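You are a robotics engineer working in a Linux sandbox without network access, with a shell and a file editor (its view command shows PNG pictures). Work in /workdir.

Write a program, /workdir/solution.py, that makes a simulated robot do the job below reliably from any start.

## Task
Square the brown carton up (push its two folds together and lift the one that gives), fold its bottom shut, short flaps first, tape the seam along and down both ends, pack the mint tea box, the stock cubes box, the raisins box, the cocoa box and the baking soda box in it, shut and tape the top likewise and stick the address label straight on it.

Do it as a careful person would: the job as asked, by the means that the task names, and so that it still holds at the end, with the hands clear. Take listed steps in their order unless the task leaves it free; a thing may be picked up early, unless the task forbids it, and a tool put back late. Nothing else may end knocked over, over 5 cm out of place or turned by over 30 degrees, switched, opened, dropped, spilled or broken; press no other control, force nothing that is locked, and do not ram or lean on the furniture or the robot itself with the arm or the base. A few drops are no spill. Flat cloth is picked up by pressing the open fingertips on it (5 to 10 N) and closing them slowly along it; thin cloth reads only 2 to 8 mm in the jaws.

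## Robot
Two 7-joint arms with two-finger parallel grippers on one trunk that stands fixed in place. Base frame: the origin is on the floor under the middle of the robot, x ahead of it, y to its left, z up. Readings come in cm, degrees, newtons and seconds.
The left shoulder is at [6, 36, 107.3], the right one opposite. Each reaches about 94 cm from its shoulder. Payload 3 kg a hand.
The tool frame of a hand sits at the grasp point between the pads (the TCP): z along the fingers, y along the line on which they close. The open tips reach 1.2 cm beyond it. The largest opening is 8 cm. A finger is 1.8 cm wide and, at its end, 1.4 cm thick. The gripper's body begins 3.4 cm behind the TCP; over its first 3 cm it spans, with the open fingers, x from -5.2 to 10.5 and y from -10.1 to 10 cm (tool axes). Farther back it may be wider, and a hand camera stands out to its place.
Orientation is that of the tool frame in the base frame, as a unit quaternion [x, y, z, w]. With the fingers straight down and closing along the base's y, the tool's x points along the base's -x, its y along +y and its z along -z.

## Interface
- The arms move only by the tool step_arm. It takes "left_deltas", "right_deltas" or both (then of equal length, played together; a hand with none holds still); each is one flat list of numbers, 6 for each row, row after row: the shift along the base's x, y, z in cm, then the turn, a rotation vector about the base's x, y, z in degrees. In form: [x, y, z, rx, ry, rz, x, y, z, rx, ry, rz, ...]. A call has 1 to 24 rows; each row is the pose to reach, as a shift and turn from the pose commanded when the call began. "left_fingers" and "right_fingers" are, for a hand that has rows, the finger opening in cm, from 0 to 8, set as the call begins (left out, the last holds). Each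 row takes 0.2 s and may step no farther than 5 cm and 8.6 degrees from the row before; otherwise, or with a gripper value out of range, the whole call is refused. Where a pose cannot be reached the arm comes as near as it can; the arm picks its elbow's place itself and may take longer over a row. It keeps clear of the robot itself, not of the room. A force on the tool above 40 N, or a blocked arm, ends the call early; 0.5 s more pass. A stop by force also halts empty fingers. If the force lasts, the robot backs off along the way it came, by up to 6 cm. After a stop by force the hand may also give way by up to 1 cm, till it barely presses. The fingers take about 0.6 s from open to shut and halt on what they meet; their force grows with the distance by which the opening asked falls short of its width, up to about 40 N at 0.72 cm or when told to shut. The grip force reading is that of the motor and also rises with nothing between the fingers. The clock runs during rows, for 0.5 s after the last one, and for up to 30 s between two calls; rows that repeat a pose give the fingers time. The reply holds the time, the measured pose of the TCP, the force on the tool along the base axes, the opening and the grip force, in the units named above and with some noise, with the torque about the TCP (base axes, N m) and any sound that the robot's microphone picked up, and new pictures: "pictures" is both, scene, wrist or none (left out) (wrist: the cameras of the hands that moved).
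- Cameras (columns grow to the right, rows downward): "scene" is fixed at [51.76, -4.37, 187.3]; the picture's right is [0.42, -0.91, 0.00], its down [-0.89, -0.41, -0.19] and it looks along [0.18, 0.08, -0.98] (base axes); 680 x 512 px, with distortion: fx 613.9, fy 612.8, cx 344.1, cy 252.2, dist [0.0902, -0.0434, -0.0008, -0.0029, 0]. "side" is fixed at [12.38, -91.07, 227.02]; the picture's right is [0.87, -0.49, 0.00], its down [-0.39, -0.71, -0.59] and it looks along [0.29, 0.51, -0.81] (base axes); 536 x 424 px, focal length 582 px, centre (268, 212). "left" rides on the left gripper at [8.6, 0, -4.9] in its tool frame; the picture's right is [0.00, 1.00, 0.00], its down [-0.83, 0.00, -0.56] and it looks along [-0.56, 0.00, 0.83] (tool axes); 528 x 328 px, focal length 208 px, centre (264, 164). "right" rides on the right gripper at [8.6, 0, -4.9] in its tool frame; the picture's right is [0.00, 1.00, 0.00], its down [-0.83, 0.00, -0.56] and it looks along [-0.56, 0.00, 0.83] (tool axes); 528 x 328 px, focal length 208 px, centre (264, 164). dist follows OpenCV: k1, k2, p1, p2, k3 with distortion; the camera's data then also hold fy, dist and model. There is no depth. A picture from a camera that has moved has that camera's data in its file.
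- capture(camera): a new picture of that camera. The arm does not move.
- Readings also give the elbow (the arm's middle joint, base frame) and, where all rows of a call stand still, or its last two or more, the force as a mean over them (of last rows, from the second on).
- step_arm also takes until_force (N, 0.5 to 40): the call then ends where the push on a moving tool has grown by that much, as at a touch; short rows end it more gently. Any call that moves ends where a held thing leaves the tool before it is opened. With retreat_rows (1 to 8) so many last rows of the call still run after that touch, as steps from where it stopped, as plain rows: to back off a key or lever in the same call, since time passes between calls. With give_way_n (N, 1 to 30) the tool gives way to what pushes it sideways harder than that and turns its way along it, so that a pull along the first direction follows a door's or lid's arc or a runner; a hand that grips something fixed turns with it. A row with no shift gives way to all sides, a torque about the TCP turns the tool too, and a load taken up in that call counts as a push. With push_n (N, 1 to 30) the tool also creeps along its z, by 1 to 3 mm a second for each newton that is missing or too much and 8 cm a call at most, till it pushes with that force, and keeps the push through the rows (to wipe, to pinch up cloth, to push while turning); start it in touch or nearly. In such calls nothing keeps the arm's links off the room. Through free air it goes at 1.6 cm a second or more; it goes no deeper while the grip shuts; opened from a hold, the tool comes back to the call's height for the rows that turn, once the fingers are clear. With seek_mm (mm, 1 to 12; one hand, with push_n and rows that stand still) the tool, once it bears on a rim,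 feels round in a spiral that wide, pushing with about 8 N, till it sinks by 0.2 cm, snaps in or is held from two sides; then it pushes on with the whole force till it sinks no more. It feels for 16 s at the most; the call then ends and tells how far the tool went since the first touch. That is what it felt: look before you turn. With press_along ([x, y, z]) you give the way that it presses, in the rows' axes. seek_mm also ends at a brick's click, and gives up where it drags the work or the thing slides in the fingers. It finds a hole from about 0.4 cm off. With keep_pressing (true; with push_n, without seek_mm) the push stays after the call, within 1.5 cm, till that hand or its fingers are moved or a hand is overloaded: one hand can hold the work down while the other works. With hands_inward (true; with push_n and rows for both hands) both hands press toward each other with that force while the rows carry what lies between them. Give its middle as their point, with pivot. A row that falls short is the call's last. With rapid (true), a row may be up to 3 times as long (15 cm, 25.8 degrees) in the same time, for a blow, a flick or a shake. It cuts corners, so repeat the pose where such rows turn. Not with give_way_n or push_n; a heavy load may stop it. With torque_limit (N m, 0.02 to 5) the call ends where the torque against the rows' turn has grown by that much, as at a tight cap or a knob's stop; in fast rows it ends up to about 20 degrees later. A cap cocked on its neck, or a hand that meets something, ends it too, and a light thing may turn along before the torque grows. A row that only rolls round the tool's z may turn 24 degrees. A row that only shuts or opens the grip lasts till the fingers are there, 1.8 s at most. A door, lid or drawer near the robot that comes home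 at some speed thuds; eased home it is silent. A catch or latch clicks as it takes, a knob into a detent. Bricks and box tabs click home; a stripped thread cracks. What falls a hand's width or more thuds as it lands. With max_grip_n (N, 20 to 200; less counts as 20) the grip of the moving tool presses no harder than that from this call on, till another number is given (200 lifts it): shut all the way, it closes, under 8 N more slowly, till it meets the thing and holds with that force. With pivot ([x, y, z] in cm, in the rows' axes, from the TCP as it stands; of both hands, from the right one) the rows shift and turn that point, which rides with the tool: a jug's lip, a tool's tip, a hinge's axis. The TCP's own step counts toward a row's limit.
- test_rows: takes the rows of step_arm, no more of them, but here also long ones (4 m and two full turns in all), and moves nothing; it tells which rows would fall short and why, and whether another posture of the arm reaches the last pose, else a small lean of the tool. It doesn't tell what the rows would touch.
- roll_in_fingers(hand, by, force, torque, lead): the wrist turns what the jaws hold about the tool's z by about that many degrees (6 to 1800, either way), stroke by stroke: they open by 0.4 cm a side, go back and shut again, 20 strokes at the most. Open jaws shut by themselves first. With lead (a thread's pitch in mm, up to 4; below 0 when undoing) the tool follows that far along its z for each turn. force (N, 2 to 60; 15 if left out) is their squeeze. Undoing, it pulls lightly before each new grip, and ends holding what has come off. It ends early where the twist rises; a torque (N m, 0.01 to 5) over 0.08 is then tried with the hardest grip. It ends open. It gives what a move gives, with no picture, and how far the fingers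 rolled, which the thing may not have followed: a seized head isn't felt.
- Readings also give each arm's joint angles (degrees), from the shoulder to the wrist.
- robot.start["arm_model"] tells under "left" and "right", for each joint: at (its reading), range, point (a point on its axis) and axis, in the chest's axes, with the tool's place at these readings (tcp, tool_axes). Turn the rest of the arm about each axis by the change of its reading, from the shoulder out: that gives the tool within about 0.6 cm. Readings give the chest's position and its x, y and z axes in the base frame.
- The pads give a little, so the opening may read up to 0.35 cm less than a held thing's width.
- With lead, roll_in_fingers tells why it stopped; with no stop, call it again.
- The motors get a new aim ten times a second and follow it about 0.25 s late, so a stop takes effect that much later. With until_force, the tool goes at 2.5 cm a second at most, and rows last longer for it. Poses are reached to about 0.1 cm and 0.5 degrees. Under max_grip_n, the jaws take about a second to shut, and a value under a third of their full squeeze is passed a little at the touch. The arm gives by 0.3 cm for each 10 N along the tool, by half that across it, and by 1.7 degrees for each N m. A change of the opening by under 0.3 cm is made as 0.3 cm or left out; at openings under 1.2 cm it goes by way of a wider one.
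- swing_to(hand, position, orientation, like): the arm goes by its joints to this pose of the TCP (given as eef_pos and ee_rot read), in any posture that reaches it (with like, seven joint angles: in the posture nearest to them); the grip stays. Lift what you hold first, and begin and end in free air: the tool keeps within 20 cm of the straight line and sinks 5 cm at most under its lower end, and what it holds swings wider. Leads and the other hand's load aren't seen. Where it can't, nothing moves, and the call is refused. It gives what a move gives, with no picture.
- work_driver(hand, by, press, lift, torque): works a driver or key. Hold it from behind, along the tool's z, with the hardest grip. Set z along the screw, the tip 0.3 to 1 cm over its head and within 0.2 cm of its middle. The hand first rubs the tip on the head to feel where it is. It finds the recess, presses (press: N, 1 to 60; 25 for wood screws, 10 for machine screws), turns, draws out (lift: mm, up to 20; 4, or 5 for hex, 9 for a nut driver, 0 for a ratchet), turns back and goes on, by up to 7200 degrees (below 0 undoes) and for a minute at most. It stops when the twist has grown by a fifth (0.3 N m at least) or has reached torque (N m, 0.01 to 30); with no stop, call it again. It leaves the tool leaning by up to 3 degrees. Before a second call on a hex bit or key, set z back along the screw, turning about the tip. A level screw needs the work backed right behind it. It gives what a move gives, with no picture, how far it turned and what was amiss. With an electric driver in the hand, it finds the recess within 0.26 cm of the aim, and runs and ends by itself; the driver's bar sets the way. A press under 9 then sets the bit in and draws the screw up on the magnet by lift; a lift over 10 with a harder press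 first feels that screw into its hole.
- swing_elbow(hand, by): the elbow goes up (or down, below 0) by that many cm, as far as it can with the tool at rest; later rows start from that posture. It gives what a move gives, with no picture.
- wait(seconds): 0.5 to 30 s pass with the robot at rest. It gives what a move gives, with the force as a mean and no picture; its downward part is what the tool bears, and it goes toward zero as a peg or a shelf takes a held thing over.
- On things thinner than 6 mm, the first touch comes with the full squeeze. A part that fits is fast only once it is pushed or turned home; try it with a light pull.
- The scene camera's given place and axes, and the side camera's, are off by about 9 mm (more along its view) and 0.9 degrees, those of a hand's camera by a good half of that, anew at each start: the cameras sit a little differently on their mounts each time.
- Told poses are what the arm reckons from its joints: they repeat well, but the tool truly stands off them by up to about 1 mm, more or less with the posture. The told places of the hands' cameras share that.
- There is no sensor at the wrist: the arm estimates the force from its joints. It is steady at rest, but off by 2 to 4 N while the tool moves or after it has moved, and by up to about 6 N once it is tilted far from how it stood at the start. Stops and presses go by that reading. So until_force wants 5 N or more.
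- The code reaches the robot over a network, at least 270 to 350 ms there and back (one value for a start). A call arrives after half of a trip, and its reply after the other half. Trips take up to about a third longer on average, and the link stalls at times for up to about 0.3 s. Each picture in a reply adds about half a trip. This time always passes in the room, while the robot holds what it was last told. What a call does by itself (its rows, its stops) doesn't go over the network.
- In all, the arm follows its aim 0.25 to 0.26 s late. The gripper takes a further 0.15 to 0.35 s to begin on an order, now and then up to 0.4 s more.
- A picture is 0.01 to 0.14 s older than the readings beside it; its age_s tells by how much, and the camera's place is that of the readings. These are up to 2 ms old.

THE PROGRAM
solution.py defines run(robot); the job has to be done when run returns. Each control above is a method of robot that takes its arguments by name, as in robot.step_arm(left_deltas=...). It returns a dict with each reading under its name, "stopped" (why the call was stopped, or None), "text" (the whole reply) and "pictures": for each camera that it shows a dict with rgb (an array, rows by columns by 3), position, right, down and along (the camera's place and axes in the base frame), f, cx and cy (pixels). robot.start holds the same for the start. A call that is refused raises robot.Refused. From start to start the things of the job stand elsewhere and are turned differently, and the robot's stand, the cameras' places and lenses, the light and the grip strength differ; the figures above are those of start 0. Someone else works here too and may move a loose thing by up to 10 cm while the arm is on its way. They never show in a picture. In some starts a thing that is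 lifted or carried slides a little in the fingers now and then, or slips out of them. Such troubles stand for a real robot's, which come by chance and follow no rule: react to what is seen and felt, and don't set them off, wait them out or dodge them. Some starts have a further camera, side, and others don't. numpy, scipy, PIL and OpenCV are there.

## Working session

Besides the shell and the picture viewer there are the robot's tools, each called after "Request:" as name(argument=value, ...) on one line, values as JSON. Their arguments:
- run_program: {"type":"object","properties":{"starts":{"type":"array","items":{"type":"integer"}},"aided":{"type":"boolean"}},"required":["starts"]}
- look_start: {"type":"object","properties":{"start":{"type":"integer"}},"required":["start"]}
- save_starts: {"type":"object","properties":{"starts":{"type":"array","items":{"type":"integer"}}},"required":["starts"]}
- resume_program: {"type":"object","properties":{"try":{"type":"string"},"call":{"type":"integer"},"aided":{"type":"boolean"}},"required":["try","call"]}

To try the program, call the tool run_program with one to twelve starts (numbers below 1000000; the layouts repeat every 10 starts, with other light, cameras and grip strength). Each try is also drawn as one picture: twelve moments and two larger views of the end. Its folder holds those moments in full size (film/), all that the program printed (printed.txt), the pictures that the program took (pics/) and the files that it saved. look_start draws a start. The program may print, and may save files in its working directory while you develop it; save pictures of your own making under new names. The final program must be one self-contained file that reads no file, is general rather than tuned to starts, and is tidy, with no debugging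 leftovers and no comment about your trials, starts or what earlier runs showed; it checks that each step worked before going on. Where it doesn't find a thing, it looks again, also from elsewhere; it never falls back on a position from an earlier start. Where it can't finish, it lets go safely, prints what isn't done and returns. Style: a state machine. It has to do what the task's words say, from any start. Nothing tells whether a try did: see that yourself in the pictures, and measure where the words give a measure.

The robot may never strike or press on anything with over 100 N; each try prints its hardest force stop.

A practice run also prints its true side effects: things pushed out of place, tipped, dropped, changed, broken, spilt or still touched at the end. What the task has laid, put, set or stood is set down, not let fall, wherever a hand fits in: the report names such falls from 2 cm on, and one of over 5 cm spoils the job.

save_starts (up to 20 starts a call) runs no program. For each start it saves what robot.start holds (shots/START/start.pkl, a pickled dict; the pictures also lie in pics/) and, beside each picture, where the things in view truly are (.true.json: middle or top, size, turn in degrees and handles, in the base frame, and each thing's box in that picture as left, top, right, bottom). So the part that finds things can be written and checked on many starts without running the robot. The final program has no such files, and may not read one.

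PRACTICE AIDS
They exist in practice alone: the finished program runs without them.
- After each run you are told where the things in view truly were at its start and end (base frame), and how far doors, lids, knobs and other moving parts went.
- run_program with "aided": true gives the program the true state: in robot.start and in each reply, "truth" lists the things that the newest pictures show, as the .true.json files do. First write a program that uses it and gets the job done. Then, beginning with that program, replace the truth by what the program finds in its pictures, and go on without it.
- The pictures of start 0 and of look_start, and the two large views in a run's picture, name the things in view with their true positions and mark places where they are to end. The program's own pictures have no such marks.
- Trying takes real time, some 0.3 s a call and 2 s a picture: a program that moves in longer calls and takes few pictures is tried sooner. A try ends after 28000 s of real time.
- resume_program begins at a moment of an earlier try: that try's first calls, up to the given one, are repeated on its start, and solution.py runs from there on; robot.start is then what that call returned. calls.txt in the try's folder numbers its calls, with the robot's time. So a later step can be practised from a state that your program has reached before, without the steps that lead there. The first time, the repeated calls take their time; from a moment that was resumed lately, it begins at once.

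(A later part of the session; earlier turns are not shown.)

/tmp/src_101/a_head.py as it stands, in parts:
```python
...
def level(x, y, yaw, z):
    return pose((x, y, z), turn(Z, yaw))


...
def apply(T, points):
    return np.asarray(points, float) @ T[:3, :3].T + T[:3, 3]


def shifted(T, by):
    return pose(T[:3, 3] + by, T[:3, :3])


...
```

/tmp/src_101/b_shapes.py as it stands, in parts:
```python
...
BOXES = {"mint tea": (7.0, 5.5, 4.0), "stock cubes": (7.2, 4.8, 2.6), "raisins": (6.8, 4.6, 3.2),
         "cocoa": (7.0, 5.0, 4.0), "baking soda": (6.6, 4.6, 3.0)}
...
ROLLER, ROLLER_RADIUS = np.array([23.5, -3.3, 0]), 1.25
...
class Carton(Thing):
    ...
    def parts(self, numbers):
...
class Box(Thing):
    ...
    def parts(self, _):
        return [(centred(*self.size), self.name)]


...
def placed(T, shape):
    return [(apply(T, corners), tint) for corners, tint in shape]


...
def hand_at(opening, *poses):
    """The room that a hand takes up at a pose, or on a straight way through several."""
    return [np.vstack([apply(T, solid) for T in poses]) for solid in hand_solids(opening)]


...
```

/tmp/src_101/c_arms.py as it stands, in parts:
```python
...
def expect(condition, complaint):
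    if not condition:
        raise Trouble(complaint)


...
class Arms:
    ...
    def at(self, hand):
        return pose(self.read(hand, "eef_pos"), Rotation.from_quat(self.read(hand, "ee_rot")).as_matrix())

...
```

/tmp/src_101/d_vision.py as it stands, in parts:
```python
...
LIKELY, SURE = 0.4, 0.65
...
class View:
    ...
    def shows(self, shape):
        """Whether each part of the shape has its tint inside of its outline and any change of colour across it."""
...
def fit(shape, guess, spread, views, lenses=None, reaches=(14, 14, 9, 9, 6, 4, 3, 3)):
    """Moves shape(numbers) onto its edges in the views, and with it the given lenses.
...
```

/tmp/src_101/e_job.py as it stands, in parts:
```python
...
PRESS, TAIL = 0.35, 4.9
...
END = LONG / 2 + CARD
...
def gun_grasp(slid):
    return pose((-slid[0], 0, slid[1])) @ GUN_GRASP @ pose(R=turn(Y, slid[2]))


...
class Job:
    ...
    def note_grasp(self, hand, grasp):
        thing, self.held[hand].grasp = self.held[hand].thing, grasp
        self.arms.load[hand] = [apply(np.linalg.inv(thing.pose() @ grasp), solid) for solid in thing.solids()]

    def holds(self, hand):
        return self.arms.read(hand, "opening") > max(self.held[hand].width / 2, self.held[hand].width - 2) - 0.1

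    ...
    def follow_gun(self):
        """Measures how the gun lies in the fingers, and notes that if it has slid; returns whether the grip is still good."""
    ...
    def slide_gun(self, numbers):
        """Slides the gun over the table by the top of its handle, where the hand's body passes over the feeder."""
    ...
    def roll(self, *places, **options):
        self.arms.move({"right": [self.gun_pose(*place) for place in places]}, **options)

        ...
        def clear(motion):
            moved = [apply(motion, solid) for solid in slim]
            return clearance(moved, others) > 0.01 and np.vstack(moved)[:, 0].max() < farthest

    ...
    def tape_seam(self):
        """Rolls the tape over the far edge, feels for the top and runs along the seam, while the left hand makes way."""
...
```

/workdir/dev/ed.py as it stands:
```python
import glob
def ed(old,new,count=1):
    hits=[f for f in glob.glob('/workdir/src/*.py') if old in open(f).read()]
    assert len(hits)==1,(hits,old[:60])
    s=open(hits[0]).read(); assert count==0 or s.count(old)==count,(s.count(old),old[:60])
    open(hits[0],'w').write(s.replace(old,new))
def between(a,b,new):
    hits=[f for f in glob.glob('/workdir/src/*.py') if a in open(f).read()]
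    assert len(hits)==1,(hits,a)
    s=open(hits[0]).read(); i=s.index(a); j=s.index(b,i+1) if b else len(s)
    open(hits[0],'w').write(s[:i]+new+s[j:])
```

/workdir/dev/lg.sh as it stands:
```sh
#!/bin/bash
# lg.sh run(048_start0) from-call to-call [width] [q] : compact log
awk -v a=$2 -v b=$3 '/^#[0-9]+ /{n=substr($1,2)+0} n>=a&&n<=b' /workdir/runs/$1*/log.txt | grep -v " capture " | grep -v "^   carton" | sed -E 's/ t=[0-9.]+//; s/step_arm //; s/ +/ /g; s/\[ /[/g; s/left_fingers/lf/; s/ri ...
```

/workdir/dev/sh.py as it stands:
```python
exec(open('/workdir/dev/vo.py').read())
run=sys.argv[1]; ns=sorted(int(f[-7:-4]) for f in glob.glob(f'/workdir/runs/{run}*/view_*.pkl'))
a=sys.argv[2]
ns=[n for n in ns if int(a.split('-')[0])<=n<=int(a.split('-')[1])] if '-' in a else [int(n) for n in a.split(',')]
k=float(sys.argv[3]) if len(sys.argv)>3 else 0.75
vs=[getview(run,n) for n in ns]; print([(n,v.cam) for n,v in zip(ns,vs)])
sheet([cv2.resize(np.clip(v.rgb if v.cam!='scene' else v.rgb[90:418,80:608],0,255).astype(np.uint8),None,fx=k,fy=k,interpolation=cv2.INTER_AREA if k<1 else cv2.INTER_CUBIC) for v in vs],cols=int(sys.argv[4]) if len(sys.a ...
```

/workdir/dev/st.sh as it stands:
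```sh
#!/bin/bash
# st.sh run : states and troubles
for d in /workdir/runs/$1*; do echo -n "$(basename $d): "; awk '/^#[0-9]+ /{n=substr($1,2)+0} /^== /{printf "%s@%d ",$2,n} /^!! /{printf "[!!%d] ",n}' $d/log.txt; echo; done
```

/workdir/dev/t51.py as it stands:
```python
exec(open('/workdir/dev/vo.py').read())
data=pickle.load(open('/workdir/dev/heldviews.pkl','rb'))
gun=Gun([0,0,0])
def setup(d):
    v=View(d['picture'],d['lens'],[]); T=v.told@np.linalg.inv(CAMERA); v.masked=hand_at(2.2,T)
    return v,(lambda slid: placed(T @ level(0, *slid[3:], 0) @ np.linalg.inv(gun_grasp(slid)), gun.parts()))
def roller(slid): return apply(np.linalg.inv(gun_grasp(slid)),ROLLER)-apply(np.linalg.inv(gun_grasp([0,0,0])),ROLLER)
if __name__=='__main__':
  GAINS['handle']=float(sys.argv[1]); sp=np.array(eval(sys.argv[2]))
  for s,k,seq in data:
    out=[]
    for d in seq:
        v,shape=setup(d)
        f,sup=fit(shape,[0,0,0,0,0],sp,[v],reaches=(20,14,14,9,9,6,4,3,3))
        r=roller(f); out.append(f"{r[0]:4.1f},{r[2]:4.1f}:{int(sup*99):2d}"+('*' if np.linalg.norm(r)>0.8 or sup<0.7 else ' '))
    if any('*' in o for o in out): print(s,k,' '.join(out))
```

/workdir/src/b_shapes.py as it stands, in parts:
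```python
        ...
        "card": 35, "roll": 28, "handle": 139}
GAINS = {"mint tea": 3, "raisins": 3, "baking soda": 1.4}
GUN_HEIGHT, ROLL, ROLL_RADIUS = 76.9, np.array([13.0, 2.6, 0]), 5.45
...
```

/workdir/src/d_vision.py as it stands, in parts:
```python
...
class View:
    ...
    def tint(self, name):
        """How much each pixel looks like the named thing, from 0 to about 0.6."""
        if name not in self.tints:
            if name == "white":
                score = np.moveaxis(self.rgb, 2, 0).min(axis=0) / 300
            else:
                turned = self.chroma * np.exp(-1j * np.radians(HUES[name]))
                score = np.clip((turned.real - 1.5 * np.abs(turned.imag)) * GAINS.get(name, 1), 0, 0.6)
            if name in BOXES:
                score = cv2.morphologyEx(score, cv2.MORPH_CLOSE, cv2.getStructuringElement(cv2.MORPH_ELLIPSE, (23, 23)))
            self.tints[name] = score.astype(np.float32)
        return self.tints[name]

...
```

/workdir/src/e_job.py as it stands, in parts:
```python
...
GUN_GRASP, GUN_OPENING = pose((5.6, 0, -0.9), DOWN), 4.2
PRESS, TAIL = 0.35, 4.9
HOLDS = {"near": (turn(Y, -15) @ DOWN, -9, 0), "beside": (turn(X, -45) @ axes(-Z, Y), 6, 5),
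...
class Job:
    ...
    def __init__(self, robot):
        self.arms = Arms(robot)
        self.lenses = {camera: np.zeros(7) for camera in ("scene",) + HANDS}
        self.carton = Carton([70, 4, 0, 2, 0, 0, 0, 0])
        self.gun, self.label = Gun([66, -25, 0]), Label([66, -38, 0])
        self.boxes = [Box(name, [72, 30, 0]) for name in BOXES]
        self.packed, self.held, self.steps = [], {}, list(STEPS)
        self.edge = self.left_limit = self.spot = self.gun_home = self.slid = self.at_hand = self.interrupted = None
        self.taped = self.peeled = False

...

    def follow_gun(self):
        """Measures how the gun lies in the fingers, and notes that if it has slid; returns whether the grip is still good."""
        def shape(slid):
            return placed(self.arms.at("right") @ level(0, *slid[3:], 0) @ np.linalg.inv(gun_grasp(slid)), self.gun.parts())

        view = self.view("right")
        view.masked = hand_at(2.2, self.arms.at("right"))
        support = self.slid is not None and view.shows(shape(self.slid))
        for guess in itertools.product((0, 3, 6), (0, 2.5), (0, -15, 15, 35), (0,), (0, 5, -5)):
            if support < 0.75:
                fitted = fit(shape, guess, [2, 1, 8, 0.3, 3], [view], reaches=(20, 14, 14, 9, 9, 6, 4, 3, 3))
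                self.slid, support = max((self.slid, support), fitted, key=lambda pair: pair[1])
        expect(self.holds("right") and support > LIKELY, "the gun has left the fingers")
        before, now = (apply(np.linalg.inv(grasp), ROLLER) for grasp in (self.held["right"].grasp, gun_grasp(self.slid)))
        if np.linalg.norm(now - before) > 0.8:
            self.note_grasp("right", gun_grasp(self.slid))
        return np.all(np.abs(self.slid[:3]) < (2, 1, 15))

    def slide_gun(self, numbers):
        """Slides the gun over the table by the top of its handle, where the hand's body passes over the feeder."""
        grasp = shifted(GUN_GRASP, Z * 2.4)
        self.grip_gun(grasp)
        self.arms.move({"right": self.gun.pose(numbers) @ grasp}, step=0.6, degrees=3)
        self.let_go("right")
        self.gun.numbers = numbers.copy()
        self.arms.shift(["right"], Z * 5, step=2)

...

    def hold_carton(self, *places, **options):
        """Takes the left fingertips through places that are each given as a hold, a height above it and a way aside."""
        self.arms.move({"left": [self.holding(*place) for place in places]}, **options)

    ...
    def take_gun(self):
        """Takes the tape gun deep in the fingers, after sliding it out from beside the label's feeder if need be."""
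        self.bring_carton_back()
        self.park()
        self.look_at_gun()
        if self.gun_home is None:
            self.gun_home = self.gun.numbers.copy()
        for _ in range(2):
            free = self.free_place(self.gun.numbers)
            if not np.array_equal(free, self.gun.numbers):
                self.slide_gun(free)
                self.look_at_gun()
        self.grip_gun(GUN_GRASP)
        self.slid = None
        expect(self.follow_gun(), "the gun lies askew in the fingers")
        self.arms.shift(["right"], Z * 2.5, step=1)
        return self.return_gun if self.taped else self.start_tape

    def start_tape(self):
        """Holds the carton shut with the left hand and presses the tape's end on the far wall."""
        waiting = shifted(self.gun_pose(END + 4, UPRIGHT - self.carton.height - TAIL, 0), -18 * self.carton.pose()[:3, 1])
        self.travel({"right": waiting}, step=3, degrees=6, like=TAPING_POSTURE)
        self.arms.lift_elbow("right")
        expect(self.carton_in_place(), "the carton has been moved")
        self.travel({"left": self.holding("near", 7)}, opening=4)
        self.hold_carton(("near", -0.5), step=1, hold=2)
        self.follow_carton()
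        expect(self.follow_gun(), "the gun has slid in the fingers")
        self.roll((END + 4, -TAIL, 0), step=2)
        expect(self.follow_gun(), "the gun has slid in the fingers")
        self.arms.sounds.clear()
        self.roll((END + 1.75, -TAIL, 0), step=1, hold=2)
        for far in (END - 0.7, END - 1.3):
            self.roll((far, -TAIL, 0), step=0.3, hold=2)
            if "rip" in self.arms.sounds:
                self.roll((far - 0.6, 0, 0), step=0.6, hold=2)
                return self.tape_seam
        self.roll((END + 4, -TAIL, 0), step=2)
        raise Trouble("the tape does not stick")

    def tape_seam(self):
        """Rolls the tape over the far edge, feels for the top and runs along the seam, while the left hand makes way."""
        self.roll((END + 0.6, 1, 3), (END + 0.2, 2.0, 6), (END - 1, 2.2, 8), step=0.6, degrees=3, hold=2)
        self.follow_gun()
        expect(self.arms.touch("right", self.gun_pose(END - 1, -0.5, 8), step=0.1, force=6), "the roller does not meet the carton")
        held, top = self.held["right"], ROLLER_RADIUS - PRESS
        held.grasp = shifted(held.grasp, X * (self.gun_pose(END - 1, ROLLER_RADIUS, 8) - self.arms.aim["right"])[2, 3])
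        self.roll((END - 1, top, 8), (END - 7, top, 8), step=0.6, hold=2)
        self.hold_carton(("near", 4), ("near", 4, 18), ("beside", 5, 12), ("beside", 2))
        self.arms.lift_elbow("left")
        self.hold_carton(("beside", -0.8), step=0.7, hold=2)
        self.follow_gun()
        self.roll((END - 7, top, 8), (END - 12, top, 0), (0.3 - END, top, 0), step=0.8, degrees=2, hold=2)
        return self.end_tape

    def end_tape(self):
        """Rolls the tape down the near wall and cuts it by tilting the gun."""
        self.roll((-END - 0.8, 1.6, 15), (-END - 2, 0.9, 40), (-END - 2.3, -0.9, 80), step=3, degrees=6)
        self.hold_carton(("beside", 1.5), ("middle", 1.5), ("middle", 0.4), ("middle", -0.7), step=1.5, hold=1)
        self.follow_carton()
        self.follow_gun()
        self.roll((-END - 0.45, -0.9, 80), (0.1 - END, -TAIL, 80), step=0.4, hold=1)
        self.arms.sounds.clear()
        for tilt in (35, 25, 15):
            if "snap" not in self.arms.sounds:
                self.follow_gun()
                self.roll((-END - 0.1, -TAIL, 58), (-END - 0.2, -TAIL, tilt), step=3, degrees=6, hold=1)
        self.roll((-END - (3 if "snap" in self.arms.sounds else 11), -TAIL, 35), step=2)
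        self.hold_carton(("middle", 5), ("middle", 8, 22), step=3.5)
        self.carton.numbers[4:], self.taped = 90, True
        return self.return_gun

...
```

View /workdir/v/a.png

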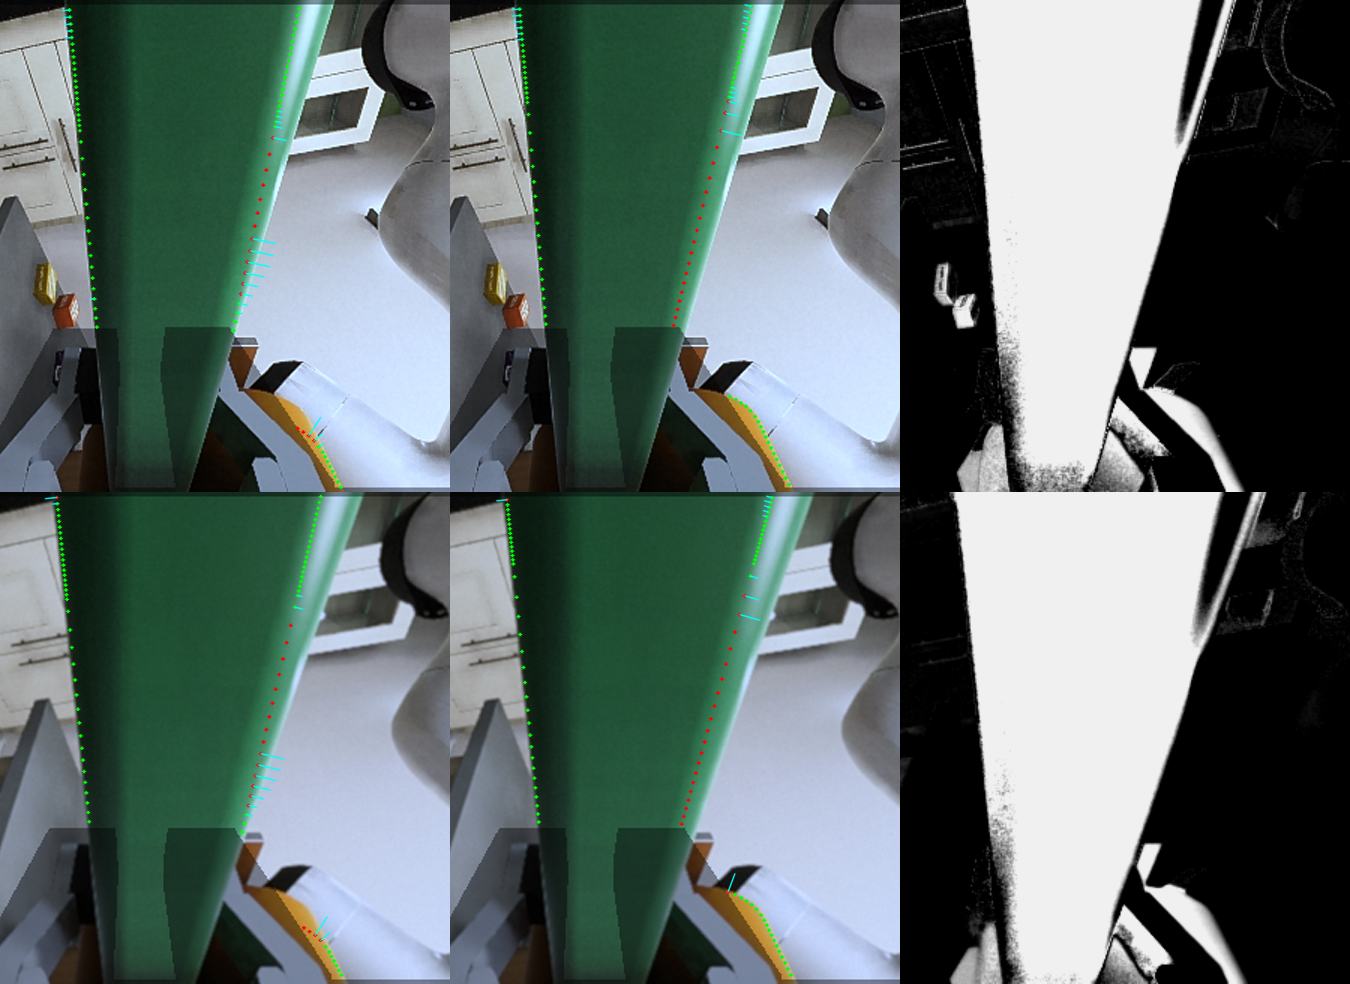

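```bash
cd /workdir; python3 - <<'EOF'
import sys; sys.path.insert(0,'/workdir/dev')
from ed import *
ed('''            if name in BOXES:
                score = cv2.morph''','''            if name in BOXES or name == "handle":
                score = cv2.morph''')
EOF
for g in 2 3; do echo gain$g; python3 dev/t51.py $g "[2,1,8,.3,3]"; done; echo tight; python3 dev/t51.py 3 "[.7,.3,3,.2,3]"; grep -l gunviews dev/*.py
```

```text
gain2
44 2  0.0,-0.1:99  -0.3, 1.2:99*  0.2, 0.7:89  -0.2, 0.9:95* -0.1, 1.0:99* -0.2, 1.1:99* -0.4, 1.3:96*
46 1  0.2,-0.1:99   0.2,-0.1:99   1.2, 0.0:81* -0.0, 0.0:99   0.0, 0.2:99  -0.1, 0.5:94  -0.3, 0.4:94 
46 2  0.3,-0.1:99   1.1, 0.3:93*  0.3,-0.1:99   0.1,-0.1:97   0.3,-0.3:94   0.1, 0.3:99   0.1,-0.1:99 
47 1  0.3, 0.0:99   0.3, 0.2:99   0.9, 0.1:94*  0.1, 0.2:99   0.1, 0.1:89  -0.1, 0.6:99  -0.1, 0.3:91 
47 2  0.3,-0.1:99   0.2,-0.0:99   0.0, 0.0: 0*
49 1  0.1, 0.0:99   1.3, 0.2:88* -0.0, 0.1:97  -0.3, 0.5:99   0.8, 0.1:87* -0.2, 0.4:99  -0.4, 0.5:99 
49 2  0.1, 0.1:97   0.0, 0.1:99   0.0, 0.1:96  -0.2, 0.4:92   0.0, 0.0:99  -0.1, 0.8:95* -0.3, 0.4:96 
50 1  0.2,-0.1:99   0.1, 0.9:93*  0.4, 1.2:51*  0.1, 1.3:79* -0.3, 1.6:91*  0.3, 1.1:92*  0.1, 1.3:95*
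50 2  0.1,-0.1:97  -0.1, 3.8:96*
52 1  0.3,-0.0:87   0.4,-0.1:99   0.2,-0.0:83   0.1, 0.2:97   0.0, 0.3:99  -0.0, 0.1:95   0.0, 0.0: 0*
52 2  0.3, 0.1:91   0.2, 0.2:99   0.3, 0.1:99   0.2, 0.1:99   0.2, 0.1:99   0.2, 0.2:99   0.2,-0.6:48*
54 3  0.2, 0.1:99   0.1, 0.1:99   0.1, 0.4:99  -0.1, 0.6:99  -0.1, 0.1:96  -0.1, 1.0:99* -0.4, 0.8:95*
56 2  0.2,-0.3:97   0.4, 0.3:93   0.2,-0.2:96   0.1,-0.1:99   1.2,-0.1:87*  0.1, 0.2:99   0.0, 0.1:99 
57 1  0.5, 0.0:99   0.2, 0.2:99   0.3, 0.0:92   0.4,-0.2:90   1.0,-1.9:75*  0.2,-0.7:86   0.3,-1.2:94*
58 1 -0.1,-0.8:99* -0.0,-0.2:99   0.0,-0.2:99  -0.2,-0.2:99  -0.0,-0.1:99  -0.1,-0.1:99  -0.2,-0.1:94 
59 2  0.1, 0.1:99   0.1, 0.1:97   0.1,-0.0:93   0.0,-0.0:95  -0.0, 0.1:92  -0.1, 0.5:93  -0.3,-2.4:80*
59 3  0.1, 0.0:99  -0.1,-0.0:97   0.0,-0.1:93  -0.1,-0.2:94  -0.1,-0.1:94  -0.4,-2.5:86* -0.4,-2.5:80*
gain3
44 2  0.1,-0.1:99  -0.3, 1.3:99*  0.2, 0.7:91  -0.2, 1.0:95* -0.1, 1.0:99* -0.2, 1.1:99* -0.4, 1.3:96*
46 1  0.2,-0.2:99   0.2,-0.1:99   1.1,-0.1:79*  0.2,-0.3:99   0.0, 0.1:99  -0.1, 0.5:94  -0.2, 0.2:94 
46 2  0.3,-0.2:99   1.1, 0.0:93*  0.3,-0.2:99   0.1,-0.1:97   0.3,-0.4:95   0.2,-0.0:99   0.1,-0.1:99 
47 1  0.3,-0.0:99   0.3, 0.1:99   0.9,-0.4:97*  0.0, 0.1:99   0.1, 0.0:89  -0.0, 0.3:99  -0.1, 0.3:91 
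47 2  0.3,-0.1:99   0.2,-0.0:99   0.0, 0.0: 0*
49 1 -0.1,-0.5:99   1.4, 0.2:90* -0.1, 0.1:97  -0.4, 0.5:99   0.8, 0.0:88  -0.2, 0.3:99  -0.3, 0.4:99 
50 1  0.2,-0.6:99   0.1, 0.9:93*  0.4, 1.2:50*  0.0, 0.9:82* -0.2, 1.6:91*  0.3, 1.2:91*  0.0, 1.3:95*
50 2  0.2,-0.2:99  -0.0, 3.7:96*
52 1  0.3,-0.0:93   0.4,-0.2:99   0.2,-0.1:85   0.0, 0.2:99  -0.0, 0.3:99  -0.0, 0.2:95   0.0, 0.0: 0*
52 2  0.4, 0.0:89   0.2, 0.2:99   0.3, 0.0:99   0.3, 0.1:99   0.2, 0.1:99   0.2, 0.1:99   0.2,-0.6:48*
54 3  0.2, 0.0:99   0.1,-0.0:99   0.1, 0.1:99  -0.2, 0.2:99  -0.1, 0.1:93  -0.1, 1.0:99* -0.3, 0.9:97*
56 2  0.2,-0.4:97   0.4, 0.2:93   0.2,-0.2:96   0.2,-0.2:99   1.1,-0.4:86*  0.1, 0.0:99   0.0, 0.1:99 
57 1  0.3, 0.2:99   0.3, 0.1:99   0.4,-0.2:92   0.3,-0.1:90   0.8,-1.5:91*  0.3,-1.1:87*  0.3,-1.2:94*
58 1 -0.1,-0.9:99* -0.0,-0.2:99   0.1,-0.3:99  -0.2,-0.2:99  -0.0,-0.2:99  -0.1,-0.1:99  -0.2,-0.1:97 
tight
44 2  0.1,-0.1:99  -0.2, 1.2:99*  0.2, 0.7:91  -0.1, 0.9:95* -0.1, 0.9:99* -0.2, 1.0:99* -0.3, 1.2:96*
46 1  0.2,-0.2:99   0.2,-0.1:99   1.0,-0.1:80* -0.0,-0.0:99   0.0, 0.0:99  -0.1, 0.2:94  -0.2, 0.2:94 
46 2  0.3,-0.2:99   0.9, 0.1:92*  0.3,-0.2:99   0.1,-0.1:97   0.3,-0.3:94   0.1,-0.0:99   0.1,-0.1:99 
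47 2  0.3,-0.1:99   0.2,-0.0:99   0.0, 0.0: 0*
49 1 -0.0,-0.4:99   1.1, 0.3:88* -0.1, 0.1:97  -0.3, 0.5:99   0.6, 0.1:88  -0.2, 0.3:99  -0.3, 0.3:99 
50 1  0.2,-0.5:99   0.1, 0.8:93*  0.4, 1.2:51*  0.0, 0.9:76* -0.1, 1.3:92*  0.2, 1.3:91*  0.1, 1.2:95*
50 2  0.2,-0.2:99   0.8, 2.3:94*
52 1  0.3,-0.0:96   0.4,-0.1:99   0.2, 0.0:83  -0.0, 0.3:99  -0.0, 0.3:99  -0.0, 0.2:95   0.0, 0.0: 0*
52 2  0.4, 0.1:91   0.2, 0.2:99   0.3, 0.1:99   0.2, 0.2:56*  0.2, 0.1:99   0.2, 0.2:99   0.1,-0.3:99 
54 3  0.2, 0.1:99   0.1, 0.1:99   0.1, 0.2:99  -0.2, 0.2:99  -0.1, 0.1:95  -0.1, 0.9:99* -0.2, 0.7:97 
56 2  0.2,-0.3:95   0.4, 0.1:93   0.2,-0.2:96   0.2,-0.2:99   0.8,-0.2:82*  0.1, 0.0:99   0.0, 0.1:99 
57 1  0.3, 0.3:99   0.3, 0.2:99   0.3,-0.1:93   0.3,-0.1:90   0.8,-1.2:91*  0.1,-0.8:87   0.2,-1.1:93*
dev/t24.py
```

```bash
cd /workdir; python3 - <<'EOF'
import sys; sys.path.insert(0,'/workdir/dev')
from ed import *
ed('''GAINS = {"mint tea": 3, "raisins": 3, "baking soda": 1.4}''','''GAINS = {"mint tea": 3, "raisins": 3, "baking soda": 1.4, "handle": 3}''')
between('''    def follow_gun(self):''','''    def slide_gun(self, numbers):''','''    def follow_gun(self):
        """Measures how the gun lies in the fingers and notes any clear slide; returns whether the grip is still good."""
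        def shape(slid):
            return placed(self.arms.at("right") @ level(0, *slid[3:], 0) @ np.linalg.inv(gun_grasp(slid)), self.gun.parts())

        view = self.view("right")
        view.masked = hand_at(2.2, self.arms.at("right"))
        support = view.shows(shape(self.seen))
        for guess in itertools.product((0, 3, 6), (0, 2.5), (0, -15, 15, 35), (0,), (0, 5, -5)):
            if support < 0.7:
                fitted = fit(shape, guess, [2, 1, 8, 0.3, 3], [view], reaches=(20, 14, 14, 9, 9, 6, 4, 3, 3))
                self.seen, support = max((self.seen, support), fitted, key=lambda pair: pair[1])
        expect(self.holds("right") and support > LIKELY, "the gun has left the fingers")
        before, now = (np.linalg.inv(gun_grasp(slid)) for slid in (self.slid, self.seen))
        slide = np.linalg.norm(apply(now, ROLLER) - apply(before, ROLLER))
        if slide > SLIDE_NOISE:
            self.slid = self.seen + (self.slid - self.seen) * (SLIDE_NOISE / slide) ** 2
            self.note_grasp("right", self.held["right"].grasp @ before @ gun_grasp(self.slid))
        return np.all(np.abs(self.seen[:3]) < (2, 1, 15))

''')
ed('''PRESS, TAIL = 0.35, 4.9''','''PRESS, TAIL, SLIDE_NOISE = 0.35, 4.9, 0.65''')
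ed('''self.edge = self.left_limit = self.spot = self.gun_home = self.slid = self.at_hand = self.interrupted = None
''','''self.edge = self.left_limit = self.spot = self.gun_home = self.at_hand = self.interrupted = None
        self.slid = self.seen = np.zeros(5)
''')
ed('''        self.slid = None
''','''        self.slid = self.seen = np.zeros(5)
''')
ed('''    def hold_carton(self, *places, **options):''','''    def press_tape(self, end, *places):
        """Presses the roller along the far (1) or near (-1) wall, harder or to either side, until the tape is heard to unroll.

        Places are given by their distance from the wall. Returns how much harder it pressed, or None if the tape did not stick.
        """
        held, grasp = self.held["right"], self.held["right"].grasp
        for deeper, aside in ((0, 0), (0.6, 0), (0.6, 1), (0.6, -1)):
            held.grasp = shifted(grasp, Z * aside)
            self.arms.sounds.clear()
            self.roll((end * (END + 1.75), *places[0][1:]), step=1, hold=2)
            self.roll(*((end * (END + out - deeper), height, tilt) for out, height, tilt in places), step=0.35, hold=2)
            if "rip" in self.arms.sounds:
                return deeper
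            self.roll((end * (END + 2.3), *places[-1][1:]), step=1)
        held.grasp = grasp
        return None

    def hold_carton(self, *places, **options):''')
between('''        self.arms.sounds.clear()
        self.roll((END + 1.75, -TAIL, 0), step=1, hold=2)''','''    def tape_seam(self):''','''        deeper = self.press_tape(1, (-0.7, -TAIL, 0))
        expect(deeper is not None, "the tape does not stick")
        self.roll((END - 1.3 - deeper, 0, 0), step=0.6, hold=2)
        return self.tape_seam

''')
ed('''        self.roll((-END - 0.45, -0.9, 80), (0.1 - END, -TAIL, 80), step=0.4, hold=1)
''','''        self.press_tape(-1, (0.45, -0.9, 80), (-0.1, -TAIL, 80))
''')
EOF
cat dev/t24.py | head -30; dev/st.sh 101_start53; dev/st.sh 101_start58
```

```text
exec(open('/workdir/dev/vo.py').read())
import os
def load():
    L=[]
    for f in sorted(glob.glob('/workdir/runs/0[5-9][0-9]*/view_*.pkl')+glob.glob('/workdir/runs/1[0-9][0-9]*/view_*.pkl')):
        d=pickle.load(open(f,'rb'))
        if d['camera']!='right': continue
        h=d['job'][2].get('held',{}).get('right')
        t=d['truth'].get('green tape gun')
        if not h or h[1]!='tape gun' or not t or 'handles' not in t: continue
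        v=View(d['picture'],d['lens'],d['solids']); T=v.told@np.linalg.inv(CAMERA)
        G=T@np.linalg.inv(GUN_GRASP); a,c=apply(np.linalg.inv(G),[t['handles'][0],t['centre']])
        ang=np.degrees(np.arctan2(-(c-a)[2],(c-a)[0]))
        L.append((f[14:-4].replace('/view_',':'),dict(picture=d['picture'],lens=d['lens'],solids=d['solids']),a,c,ang))
    pickle.dump(L,open('gunviews.pkl','wb'))
if not os.path.exists('gunviews.pkl') or 'new' in sys.argv: load()
L=pickle.load(open('gunviews.pkl','rb'))
def trueslid(a,c):
    from scipy.optimize import least_squares
    r=least_squares(lambda s:(apply(GUN_GRASP@np.linalg.inv(gun_grasp(s)),[[0,0,0],[9.36,1.75,0]])-[a,c]).ravel(),[0,0,0]); return r.x,np.abs(r.fun).max()
if __name__=='__main__' and 'list' in sys.argv:
    print(len(L)); print(np.median([l[3]-l[2] for l in L],0))
    for n,d,a,c,ang in L:
        s,r=trueslid(a,c)
        if np.abs(s/[.3,.3,2]).max()>1 or r>.3: print(n,s,r.round(1),end=' | ')
101_start53: survey@0 make_room@14 make_room@24 slide_flat@24 make_room@34 slide_flat@34 square_up@34 stand_up@51 fold_short_flaps@70 fold_long_flaps@80 [!!84] recover@84 fold_long_flaps@89 take_gun@100 start_tape@116 tape_seam@131 end_tape@141 return_gun@151 check_tape@162 turn_over@172 spread_flaps@191 pack@215 pack@230 pack@246 pack@259 pack@276 pack@292 fold_short_flaps@313 fold_long_flaps@323 [!!326] recover@326 fold_short_flaps@332 fold_long_flaps@342 [!!345] recover@345 fold_short_flaps@350 fold_long_flaps@360 [!!363] recover@363 fold_short_flaps@368 fold_long_flaps@378 [!!381] recover@381 fold_short_flaps@387 fold_long_flaps@397 [!!400] recover@400 fold_short_flaps@405 fold_long_flaps@415 [!!418] recover@418 fold_short_flaps@423 fold_long_flaps@433 [!!436] 
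101_start58: survey@0 make_room@14 make_room@24 make_room@34 slide_flat@34 make_room@44 slide_flat@44 square_up@44 stand_up@61 fold_short_flaps@80 fold_long_flaps@90 [!!94] recover@94 fold_long_flaps@99 [!!103] recover@103 fold_long_flaps@108 take_gun@119 start_tape@135 tape_seam@149 end_tape@159 return_gun@169 check_tape@180 turn_over@191 spread_flaps@210 pack@229 pack@244 pack@254 pack@270 pack@287 pack@303 [!!311] recover@311 find_box@313 pack@319 fold_short_flaps@338 fold_long_flaps@348 take_gun@360 start_tape@368 tape_seam@383 end_tape@393 return_gun@403 check_tape@408 take_label@418 lay_label@431 press_label@439 
```

```bash
cd /workdir; dev/lg.sh 101_start53 313 350 230 | grep -v "fit carton 3" ; grep -n "^   carton" runs/101_start53/log.txt | sed -n '9,12p;20,32p' | cut -c1-200; dev/lg.sh 101_start53 80 92 230| grep -v "fit carton 3"; dev/lg.sh 101_start58 90 112 230| grep -v "fit carton 3"; python3 dev/sh.py 101_start53 319-332 0.8 4
```

```text
== fold_short_flaps
#314 rf=8.0 lf=8.0 |l p=[40.1 6.7 94.3] F=[-1.8 0.5 -0.8] |r p=[81.1 4.0 98.2] F=[-1.3 -0.3 0.7] 
 fit carton 1 views [61.2 5.3 -4.6 92.5 -47.5 -19.8 -74.4 -17.6] -> [61.2 5.3 -4.6 92.5 -47.5 -19.8 -74.4 -17.6] 0.97
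#316 |l p=[40.0 6.8 89.3] F=[1.1 -1.9 -0.1] |r p=[81.0 4.0 93.] F=[-1.4 1.2 1.4] 
#317 |l p=[47.9 4.7 80.6] F=[4.0 -0.2 0.8] |r p=[74.2 5.9 81.8] F=[-5.3 -1.1 3.2] 
#318 wait seconds=8 |l p=[47.9 4.7 80.6] F=[3.4 0.0 0.8] |r p=[74.2 5.9 81.8] F=[-4.7 -0.6 2.7] 
#319 |l p=[40.0 6.8 94.3] F=[-0.3 -0.9 -2.4] |r p=[81.0 4.1 98.0] F=[1.1 -0.4 0.5] 
#320 |l p=[53.8 20.8 100.5] F=[0.0 0.6 -0.6] |r p=[51.5 -9.0 100.6] F=[1.0 0.5 0.3] 
== fold_long_flaps
#324 rf=6.0 lf=6.0 |l p=[62.5 24.0 89.1] F=[0.5 0.7 -1.2] |r p=[60.2 -13.6 89.2] F=[-0.3 -0.6 1.8] 
 fit carton 1 views [61.4 5.2 -3.4 92.7 -47.3 95.2 -74.6 95.2] -> [61.4 5.2 -3.4 92.7 -47.3 95.2 -74.6 95.2] 0.95
#326 |l p=[62.6 24.0 82.8] F=[0.9 -0.1 -1.4] |r p=[60.3 -13.6 83.0] F=[-0.7 0.3 1.3] stops so far: 1, the hardest at 40 N ; stopped in row 5 (right hand): the force on the tool passed its limit at 40 N (the readings are from after
!! a move ended early: stopped in row 5 (right hand): the force on the tool passed its limit at 40 N (the readings are from after the stop); 
== recover
#327 |l p=[36.0 34.1 105.9] F=[-0.2 -0.5 -1.4] |r p=[36.0 -34.1 106.0] F=[0.8 -0.5 -1.4] stops so far: 1, the hardest at 40 N
#328 swing_to hand=right |r p=[36.0 -34.0 106.] F=[0.2 -0.4 1.1] stops so far: 1, the hardest at 40 N
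#329 |l p=[53.6 20.7 100.6] F=[-1.0 -1.9 -1.1] |r p=[51.8 -9.2 100.7] F=[0.4 0.9 -0.2] stops so far: 1, the hardest at 40 N
== fold_short_flaps
#333 rf=8.0 lf=8.0 |l p=[42.4 6.2 95.0] F=[-0.2 -0.5 -1.5] |r p=[79.4 4.3 98.3] F=[0.2 0.0 0.3] stops so far: 1, the hardest at 40 N
 fit carton 1 views [61.4 5.2 -3.4 92.7 -47.3 109.8 -74.8 105.7] -> [61.4 5.2 -3.4 92.7 -47.3 109.8 -74.7 105.7] 1.00
#335 |l p=[42.4 6.2 90.0] F=[-0.4 0.8 -1.3] |r p=[79.4 4.4 93.2] F=[0.6 -0.4 0.4] stops so far: 1, the hardest at 40 N
#336 |l p=[47.9 4.3 80.6] F=[4.2 1.8 1.8] |r p=[74.5 6.1 81.9] F=[-3.4 -1.4 2.8] stops so far: 1, the hardest at 40 N
#337 wait seconds=8 |l p=[47.9 4.3 80.6] F=[4.3 1.7 1.8] |r p=[74.5 6.1 81.9] F=[-3.5 -1.3 2.6] stops so far: 1, the hardest at 40 N
#338 |l p=[42.4 6.1 94.9] F=[-1.1 -1.8 0.6] |r p=[79.5 4.3 98.3] F=[0.5 0.8 0.6] stops so far: 1, the hardest at 40 N
#339 |l p=[53.6 20.8 100.6] F=[0.8 0.0 -1.8] |r p=[51.9 -9.2 100.6] F=[0.3 0.4 0.2] stops so far: 1, the hardest at 40 N
== fold_long_flaps
#343 rf=6.0 lf=6.0 |l p=[62.4 24.1 89.1] F=[-0.5 0.1 -4.8] |r p=[60.2 -13.5 89.1] F=[0.0 -0.8 -0.5] stops so far: 1, the hardest at 40 N
 fit carton 1 views [61.4 5.2 -3.3 92.8 -47.4 95.3 -74.6 95.0] -> [61.4 5.2 -3.3 92.8 -47.4 95.3 -74.6 95.0] 0.93
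#345 |l p=[62.4 24.0 82.7] F=[0.3 -1.1 -2.0] |r p=[60.3 -13.5 82.9] F=[-0.1 0.6 0.8] stops so far: 2, the hardest at 40 N ; stopped in row 5 (right hand): the force on the tool passed its limit at 40 N (the readings are from after
!! a move ended early: stopped in row 5 (right hand): the force on the tool passed its limit at 40 N (the readings are from after the stop); 
== recover
#346 |l p=[36.1 34.0 106.1] F=[-1.8 -0.1 -1.5] |r p=[36.0 -34.0 106.] F=[-0.5 0.4 0.4] stops so far: 2, the hardest at 40 N
#347 |l p=[53.6 20.6 100.6] F=[0.5 -0.1 -0.5] |r p=[51.9 -9.2 100.6] F=[0.7 0.0 0.3] stops so far: 2, the hardest at 40 N
== fold_short_flaps
140:   carton [61.2  5.6 -8.5 88.4 -0.5 95.3 -1.1 94.1] {'lbf': 92, 'fbf': -1, 'bbf': -1, 'bw': 92, 'lw': 88, 'btf': 1, 'rbf': 94, 'rw': 88, 'ltf': 0, 'ftf': 0, 'rtf': 0} cpu 3.3
148:   carton [61.2  5.6 -8.5 88.4 -0.5 95.3 -1.1 94.1] {'lbf': 92, 'fbf': 58, 'bbf': 60, 'bw': 93, 'lw': 87, 'btf': 2, 'rbf': 94, 'rw': 87, 'ltf': 0, 'ftf': 0, 'rtf': 0} cpu 0.1
166:   carton [61.3  5.6 -8.4 87.8 31.7 98.  30.6 83.5] {'lbf': 92, 'fbf': 29, 'bbf': 30, 'bw': 93, 'lw': 87, 'btf': 1, 'rbf': 94, 'rw': 87, 'ltf': 0, 'ftf': 1, 'rtf': 0} cpu 2.1
191:   carton [61.3  5.9 -8.4 87.8 53.1 98.  52.  83.5] {'lbf': 92, 'fbf': 51, 'bbf': 52, 'bw': 93, 'lw': 87, 'btf': 0, 'rbf': 93, 'rw': 87, 'ltf': 0, 'ftf': 1, 'rtf': 0} cpu 2.2
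346:   carton [ 61.6   5.7  -6.3  92.6 -47.3 -19.1 -47.6 -18.4] {'lbf': 90, 'fbf': 90, 'bbf': 90, 'bw': 93, 'lw': 87, 'btf': -47, 'rbf': 91, 'rw': 87, 'ltf': -18, 'ftf': -48, 'rtf': -21} cpu 1.7
366:   carton [ 61.6   5.7  -6.2  92.4 -47.  -19.3 -46.9 -18. ] {'lbf': 90, 'fbf': 90, 'bbf': 90, 'bw': 93, 'lw': 87, 'btf': -47, 'rbf': 90, 'rw': 87, 'ltf': -18, 'ftf': -48, 'rtf': -21} cpu 0.5
387:   carton [ 61.7   5.9  -5.9  92.4 -46.6 -19.4 -46.7 -18. ] {'lbf': 90, 'fbf': 90, 'bbf': 90, 'bw': 93, 'lw': 87, 'btf': -47, 'rbf': 90, 'rw': 87, 'ltf': -18, 'ftf': -48, 'rtf': -21} cpu 0.5
403:   carton [ 61.7   5.9  -5.9  92.4 -46.6 -19.4 -46.7 -18. ] {'lbf': 90, 'fbf': 90, 'bbf': 90, 'bw': 93, 'lw': 87, 'btf': -47, 'rbf': 90, 'rw': 87, 'ltf': -18, 'ftf': -75, 'rtf': -21} cpu 1.0
425:   carton [ 61.    4.6  -5.8  92.4 -47.3 -19.9 -46.8 -17.4] {'lbf': 90, 'fbf': 90, 'bbf': 90, 'bw': 93, 'lw': 87, 'btf': -47, 'rbf': 90, 'rw': 87, 'ltf': -18, 'ftf': -75, 'rtf': -21} cpu 0.8
446:   carton [ 61.    5.1  -5.2  92.3 -56.3 -19.8 -57.7 -17.4] {'lbf': 90, 'fbf': 90, 'bbf': 90, 'bw': 93, 'lw': 87, 'btf': -47, 'rbf': 90, 'rw': 87, 'ltf': -18, 'ftf': -75, 'rtf': -21} cpu 0.7
473:   carton [ 61.2   5.3  -4.6  92.5 -47.5 -19.8 -74.4 -17.6] {'lbf': 90, 'fbf': 90, 'bbf': 90, 'bw': 93, 'lw': 87, 'btf': -47, 'rbf': 90, 'rw': 87, 'ltf': -18, 'ftf': -75, 'rtf': -21} cpu 1.3
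487:   carton [ 61.4   5.2  -3.4  92.7 -47.3  95.2 -74.6  95.2] {'lbf': 90, 'fbf': 90, 'bbf': 90, 'bw': 93, 'lw': 87, 'btf': -47, 'rbf': 90, 'rw': 87, 'ltf': 95, 'ftf': -75, 'rtf': 92} cpu 3.1
494:   carton [ 61.4   5.2  -3.4  92.7 -47.3  95.2 -74.6  95.2] {'lbf': 90, 'fbf': 90, 'bbf': 90, 'bw': 93, 'lw': 87, 'btf': -47, 'rbf': 90, 'rw': 87, 'ltf': 95, 'ftf': -75, 'rtf': 92} cpu 0.1
513:   carton [ 61.4   5.2  -3.4  92.7 -47.3 109.8 -74.8 105.7] {'lbf': 90, 'fbf': 90, 'bbf': 90, 'bw': 93, 'lw': 87, 'btf': -47, 'rbf': 90, 'rw': 87, 'ltf': 95, 'ftf': -75, 'rtf': 92} cpu 2.0
527:   carton [ 61.4   5.2  -3.3  92.8 -47.4  95.3 -74.6  95. ] {'lbf': 90, 'fbf': 90, 'bbf': 90, 'bw': 93, 'lw': 87, 'btf': -47, 'rbf': 90, 'rw': 87, 'ltf': 95, 'ftf': -75, 'rtf': 94} cpu 2.8
534:   carton [ 61.4   5.2  -3.3  92.8 -47.4  95.3 -74.6  95. ] {'lbf': 90, 'fbf': 90, 'bbf': 90, 'bw': 93, 'lw': 87, 'btf': -47, 'rbf': 90, 'rw': 87, 'ltf': 95, 'ftf': -75, 'rtf': 94} cpu 0.1
552:   carton [ 61.4   5.2  -3.3  92.6 -47.2 114.8 -74.6 108. ] {'lbf': 90, 'fbf': 90, 'bbf': 90, 'bw': 93, 'lw': 87, 'btf': -47, 'rbf': 90, 'rw': 87, 'ltf': 95, 'ftf': -75, 'rtf': 94} cpu 1.9
== fold_long_flaps
#81 rf=6.0 lf=6.0 |l p=[63.2 18.6 103.6] F=[-0.6 0.9 -0.6] |r p=[59.3 -7.4 103.6] F=[-0.7 -1.0 0.8] 
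 fit carton 1 views [61.2 5.6 -8.5 88.4 -0.5 95.3 -1.1 94.1] -> [61.2 5.6 -8.5 88.4 -0.5 95.3 -1.2 94.1] 0.88
#83 |l p=[63.1 18.5 96.6] F=[0.9 0.1 -0.6] |r p=[59.3 -7.3 96.6] F=[0.5 -0.1 0.6] 
#84 until_force=14 |l p=[61.9 9.4 95.7] F=[0.9 1.7 3.3] |r p=[60.8 1.8 95.6] F=[0.1 -2.1 6.1] stopped in row 24 TOUCH
!! a move ended early: stopped in row 24 TOUCH
== recover
#85 |l p=[35.9 34.0 105.6] F=[-1.0 -1.3 -1.8] |r p=[35.9 -33.9 105.7] F=[0.4 -0.1 -0.1] 
#86 |l p=[54.9 21.6 108.0] F=[-0.9 1.0 -1.3] |r p=[50.3 -7.8 107.8] F=[-0.7 0.2 -0.1] 
== fold_long_flaps
#90 rf=6.0 lf=6.0 |l p=[63.2 18.3 103.7] F=[-0.8 2.1 -1.6] |r p=[59.3 -7.2 103.4] F=[0.0 0.0 0.5] 
 fit carton 1 views [61.3 5.6 -8.4 87.8 31.7 98.0 30.6 83.5] -> [61.3 5.6 -8.5 87.9 31.5 98.0 30.4 83.5] 0.98
#92 |l p=[63.1 18.4 96.7] F=[-0.5 2.0 -0.2] |r p=[59.3 -7.2 96.4] F=[0.5 -0.2 0.2] 
== fold_long_flaps
#91 rf=6.0 lf=6.0 |l p=[66.4 11.6 103.6] F=[-1.0 0.0 -0.2] |r p=[62.0 -14.4 103.6] F=[-3.2 0.8 2.4] 
 fit carton 1 views [64.2 -1.4 -9.6 88.4 -0.1 98.6 -1.7 90.9] -> [64.2 -1.4 -9.5 88.4 -0.2 98.6 -1.7 90.9] 0.91
#93 |l p=[66.3 11.5 96.6] F=[0.4 -1.8 1.5] |r p=[62.0 -14.3 96.5] F=[-1.2 0.4 2.2] 
#94 until_force=14 |l p=[65.0 3.1 95.9] F=[-0.2 2.0 5.2] |r p=[63.5 -5.8 95.8] F=[-2.9 -2.7 5.7] stopped in row 24 TOUCH
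!! a move ended early: stopped in row 24 TOUCH
== recover
#95 |l p=[35.9 34.0 105.7] F=[-0.1 0.1 -0.7] |r p=[35.9 -33.9 105.7] F=[0.8 2.5 1.2] 
#96 |l p=[58.2 14.9 108.1] F=[-1.2 0.3 -0.8] |r p=[53.1 -14.6 107.8] F=[-2.1 -0.6 1.5] 
== fold_long_flaps
#100 rf=6.0 lf=6.0 |l p=[66.5 11.6 103.8] F=[-0.2 -0.1 -0.3] |r p=[62.0 -13.9 103.5] F=[-2.8 0.1 2.7] 
 fit carton 1 views [64.3 -1.3 -10.0 87.8 28.8 106.2 27.6 93.1] -> [64.2 -1.3 -10.0 87.8 28.4 106.2 27.3 93.1] 0.95
#102 |l p=[66.5 11.6 96.8] F=[-0.5 -1.1 1.1] |r p=[62.0 -14.0 96.5] F=[-1.5 0.9 4.8] 
#103 until_force=14 |l p=[65.1 3.1 96.0] F=[0.8 0.0 6.0] |r p=[63.5 -5.5 95.6] F=[-0.3 -0.8 7.3] stopped in row 24 TOUCH
!! a move ended early: stopped in row 24 TOUCH
== recover
#104 |l p=[35.9 34.1 105.7] F=[0.6 -2.5 0.6] |r p=[36.0 -34.0 105.8] F=[-0.4 -0.5 2.0] 
#105 |l p=[58.3 15.0 107.8] F=[-1.8 0.5 0.0] |r p=[53.1 -14.5 107.8] F=[-1.2 0.4 1.7] 
== fold_long_flaps
#109 rf=6.0 lf=6.0 |l p=[66.7 12.2 103.5] F=[-2.6 0.2 0.8] |r p=[62.2 -13.4 103.5] F=[-3.2 -0.8 2.9] 
 fit carton 1 views [64.5 -0.6 -10.1 87.9 28.4 112.8 29.8 92.8] -> [64.5 -0.6 -10.0 87.9 28.1 112.8 29.6 92.8] 0.96
#111 |l p=[66.7 12.2 96.5] F=[-0.8 -0.8 -0.7] |r p=[62.2 -13.3 96.5] F=[-1.8 -0.7 1.5] 
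#112 until_force=14 |l p=[65.2 3.1 95.1] F=[1.2 7.3 4.0] |r p=[63.9 -4.3 95.1] F=[-5.8 -9.3 7.6] 
[(321, 'left'), (322, 'right'), (323, 'scene'), (325, 'scene'), (330, 'left'), (331, 'right'), (332, 'scene')]
```

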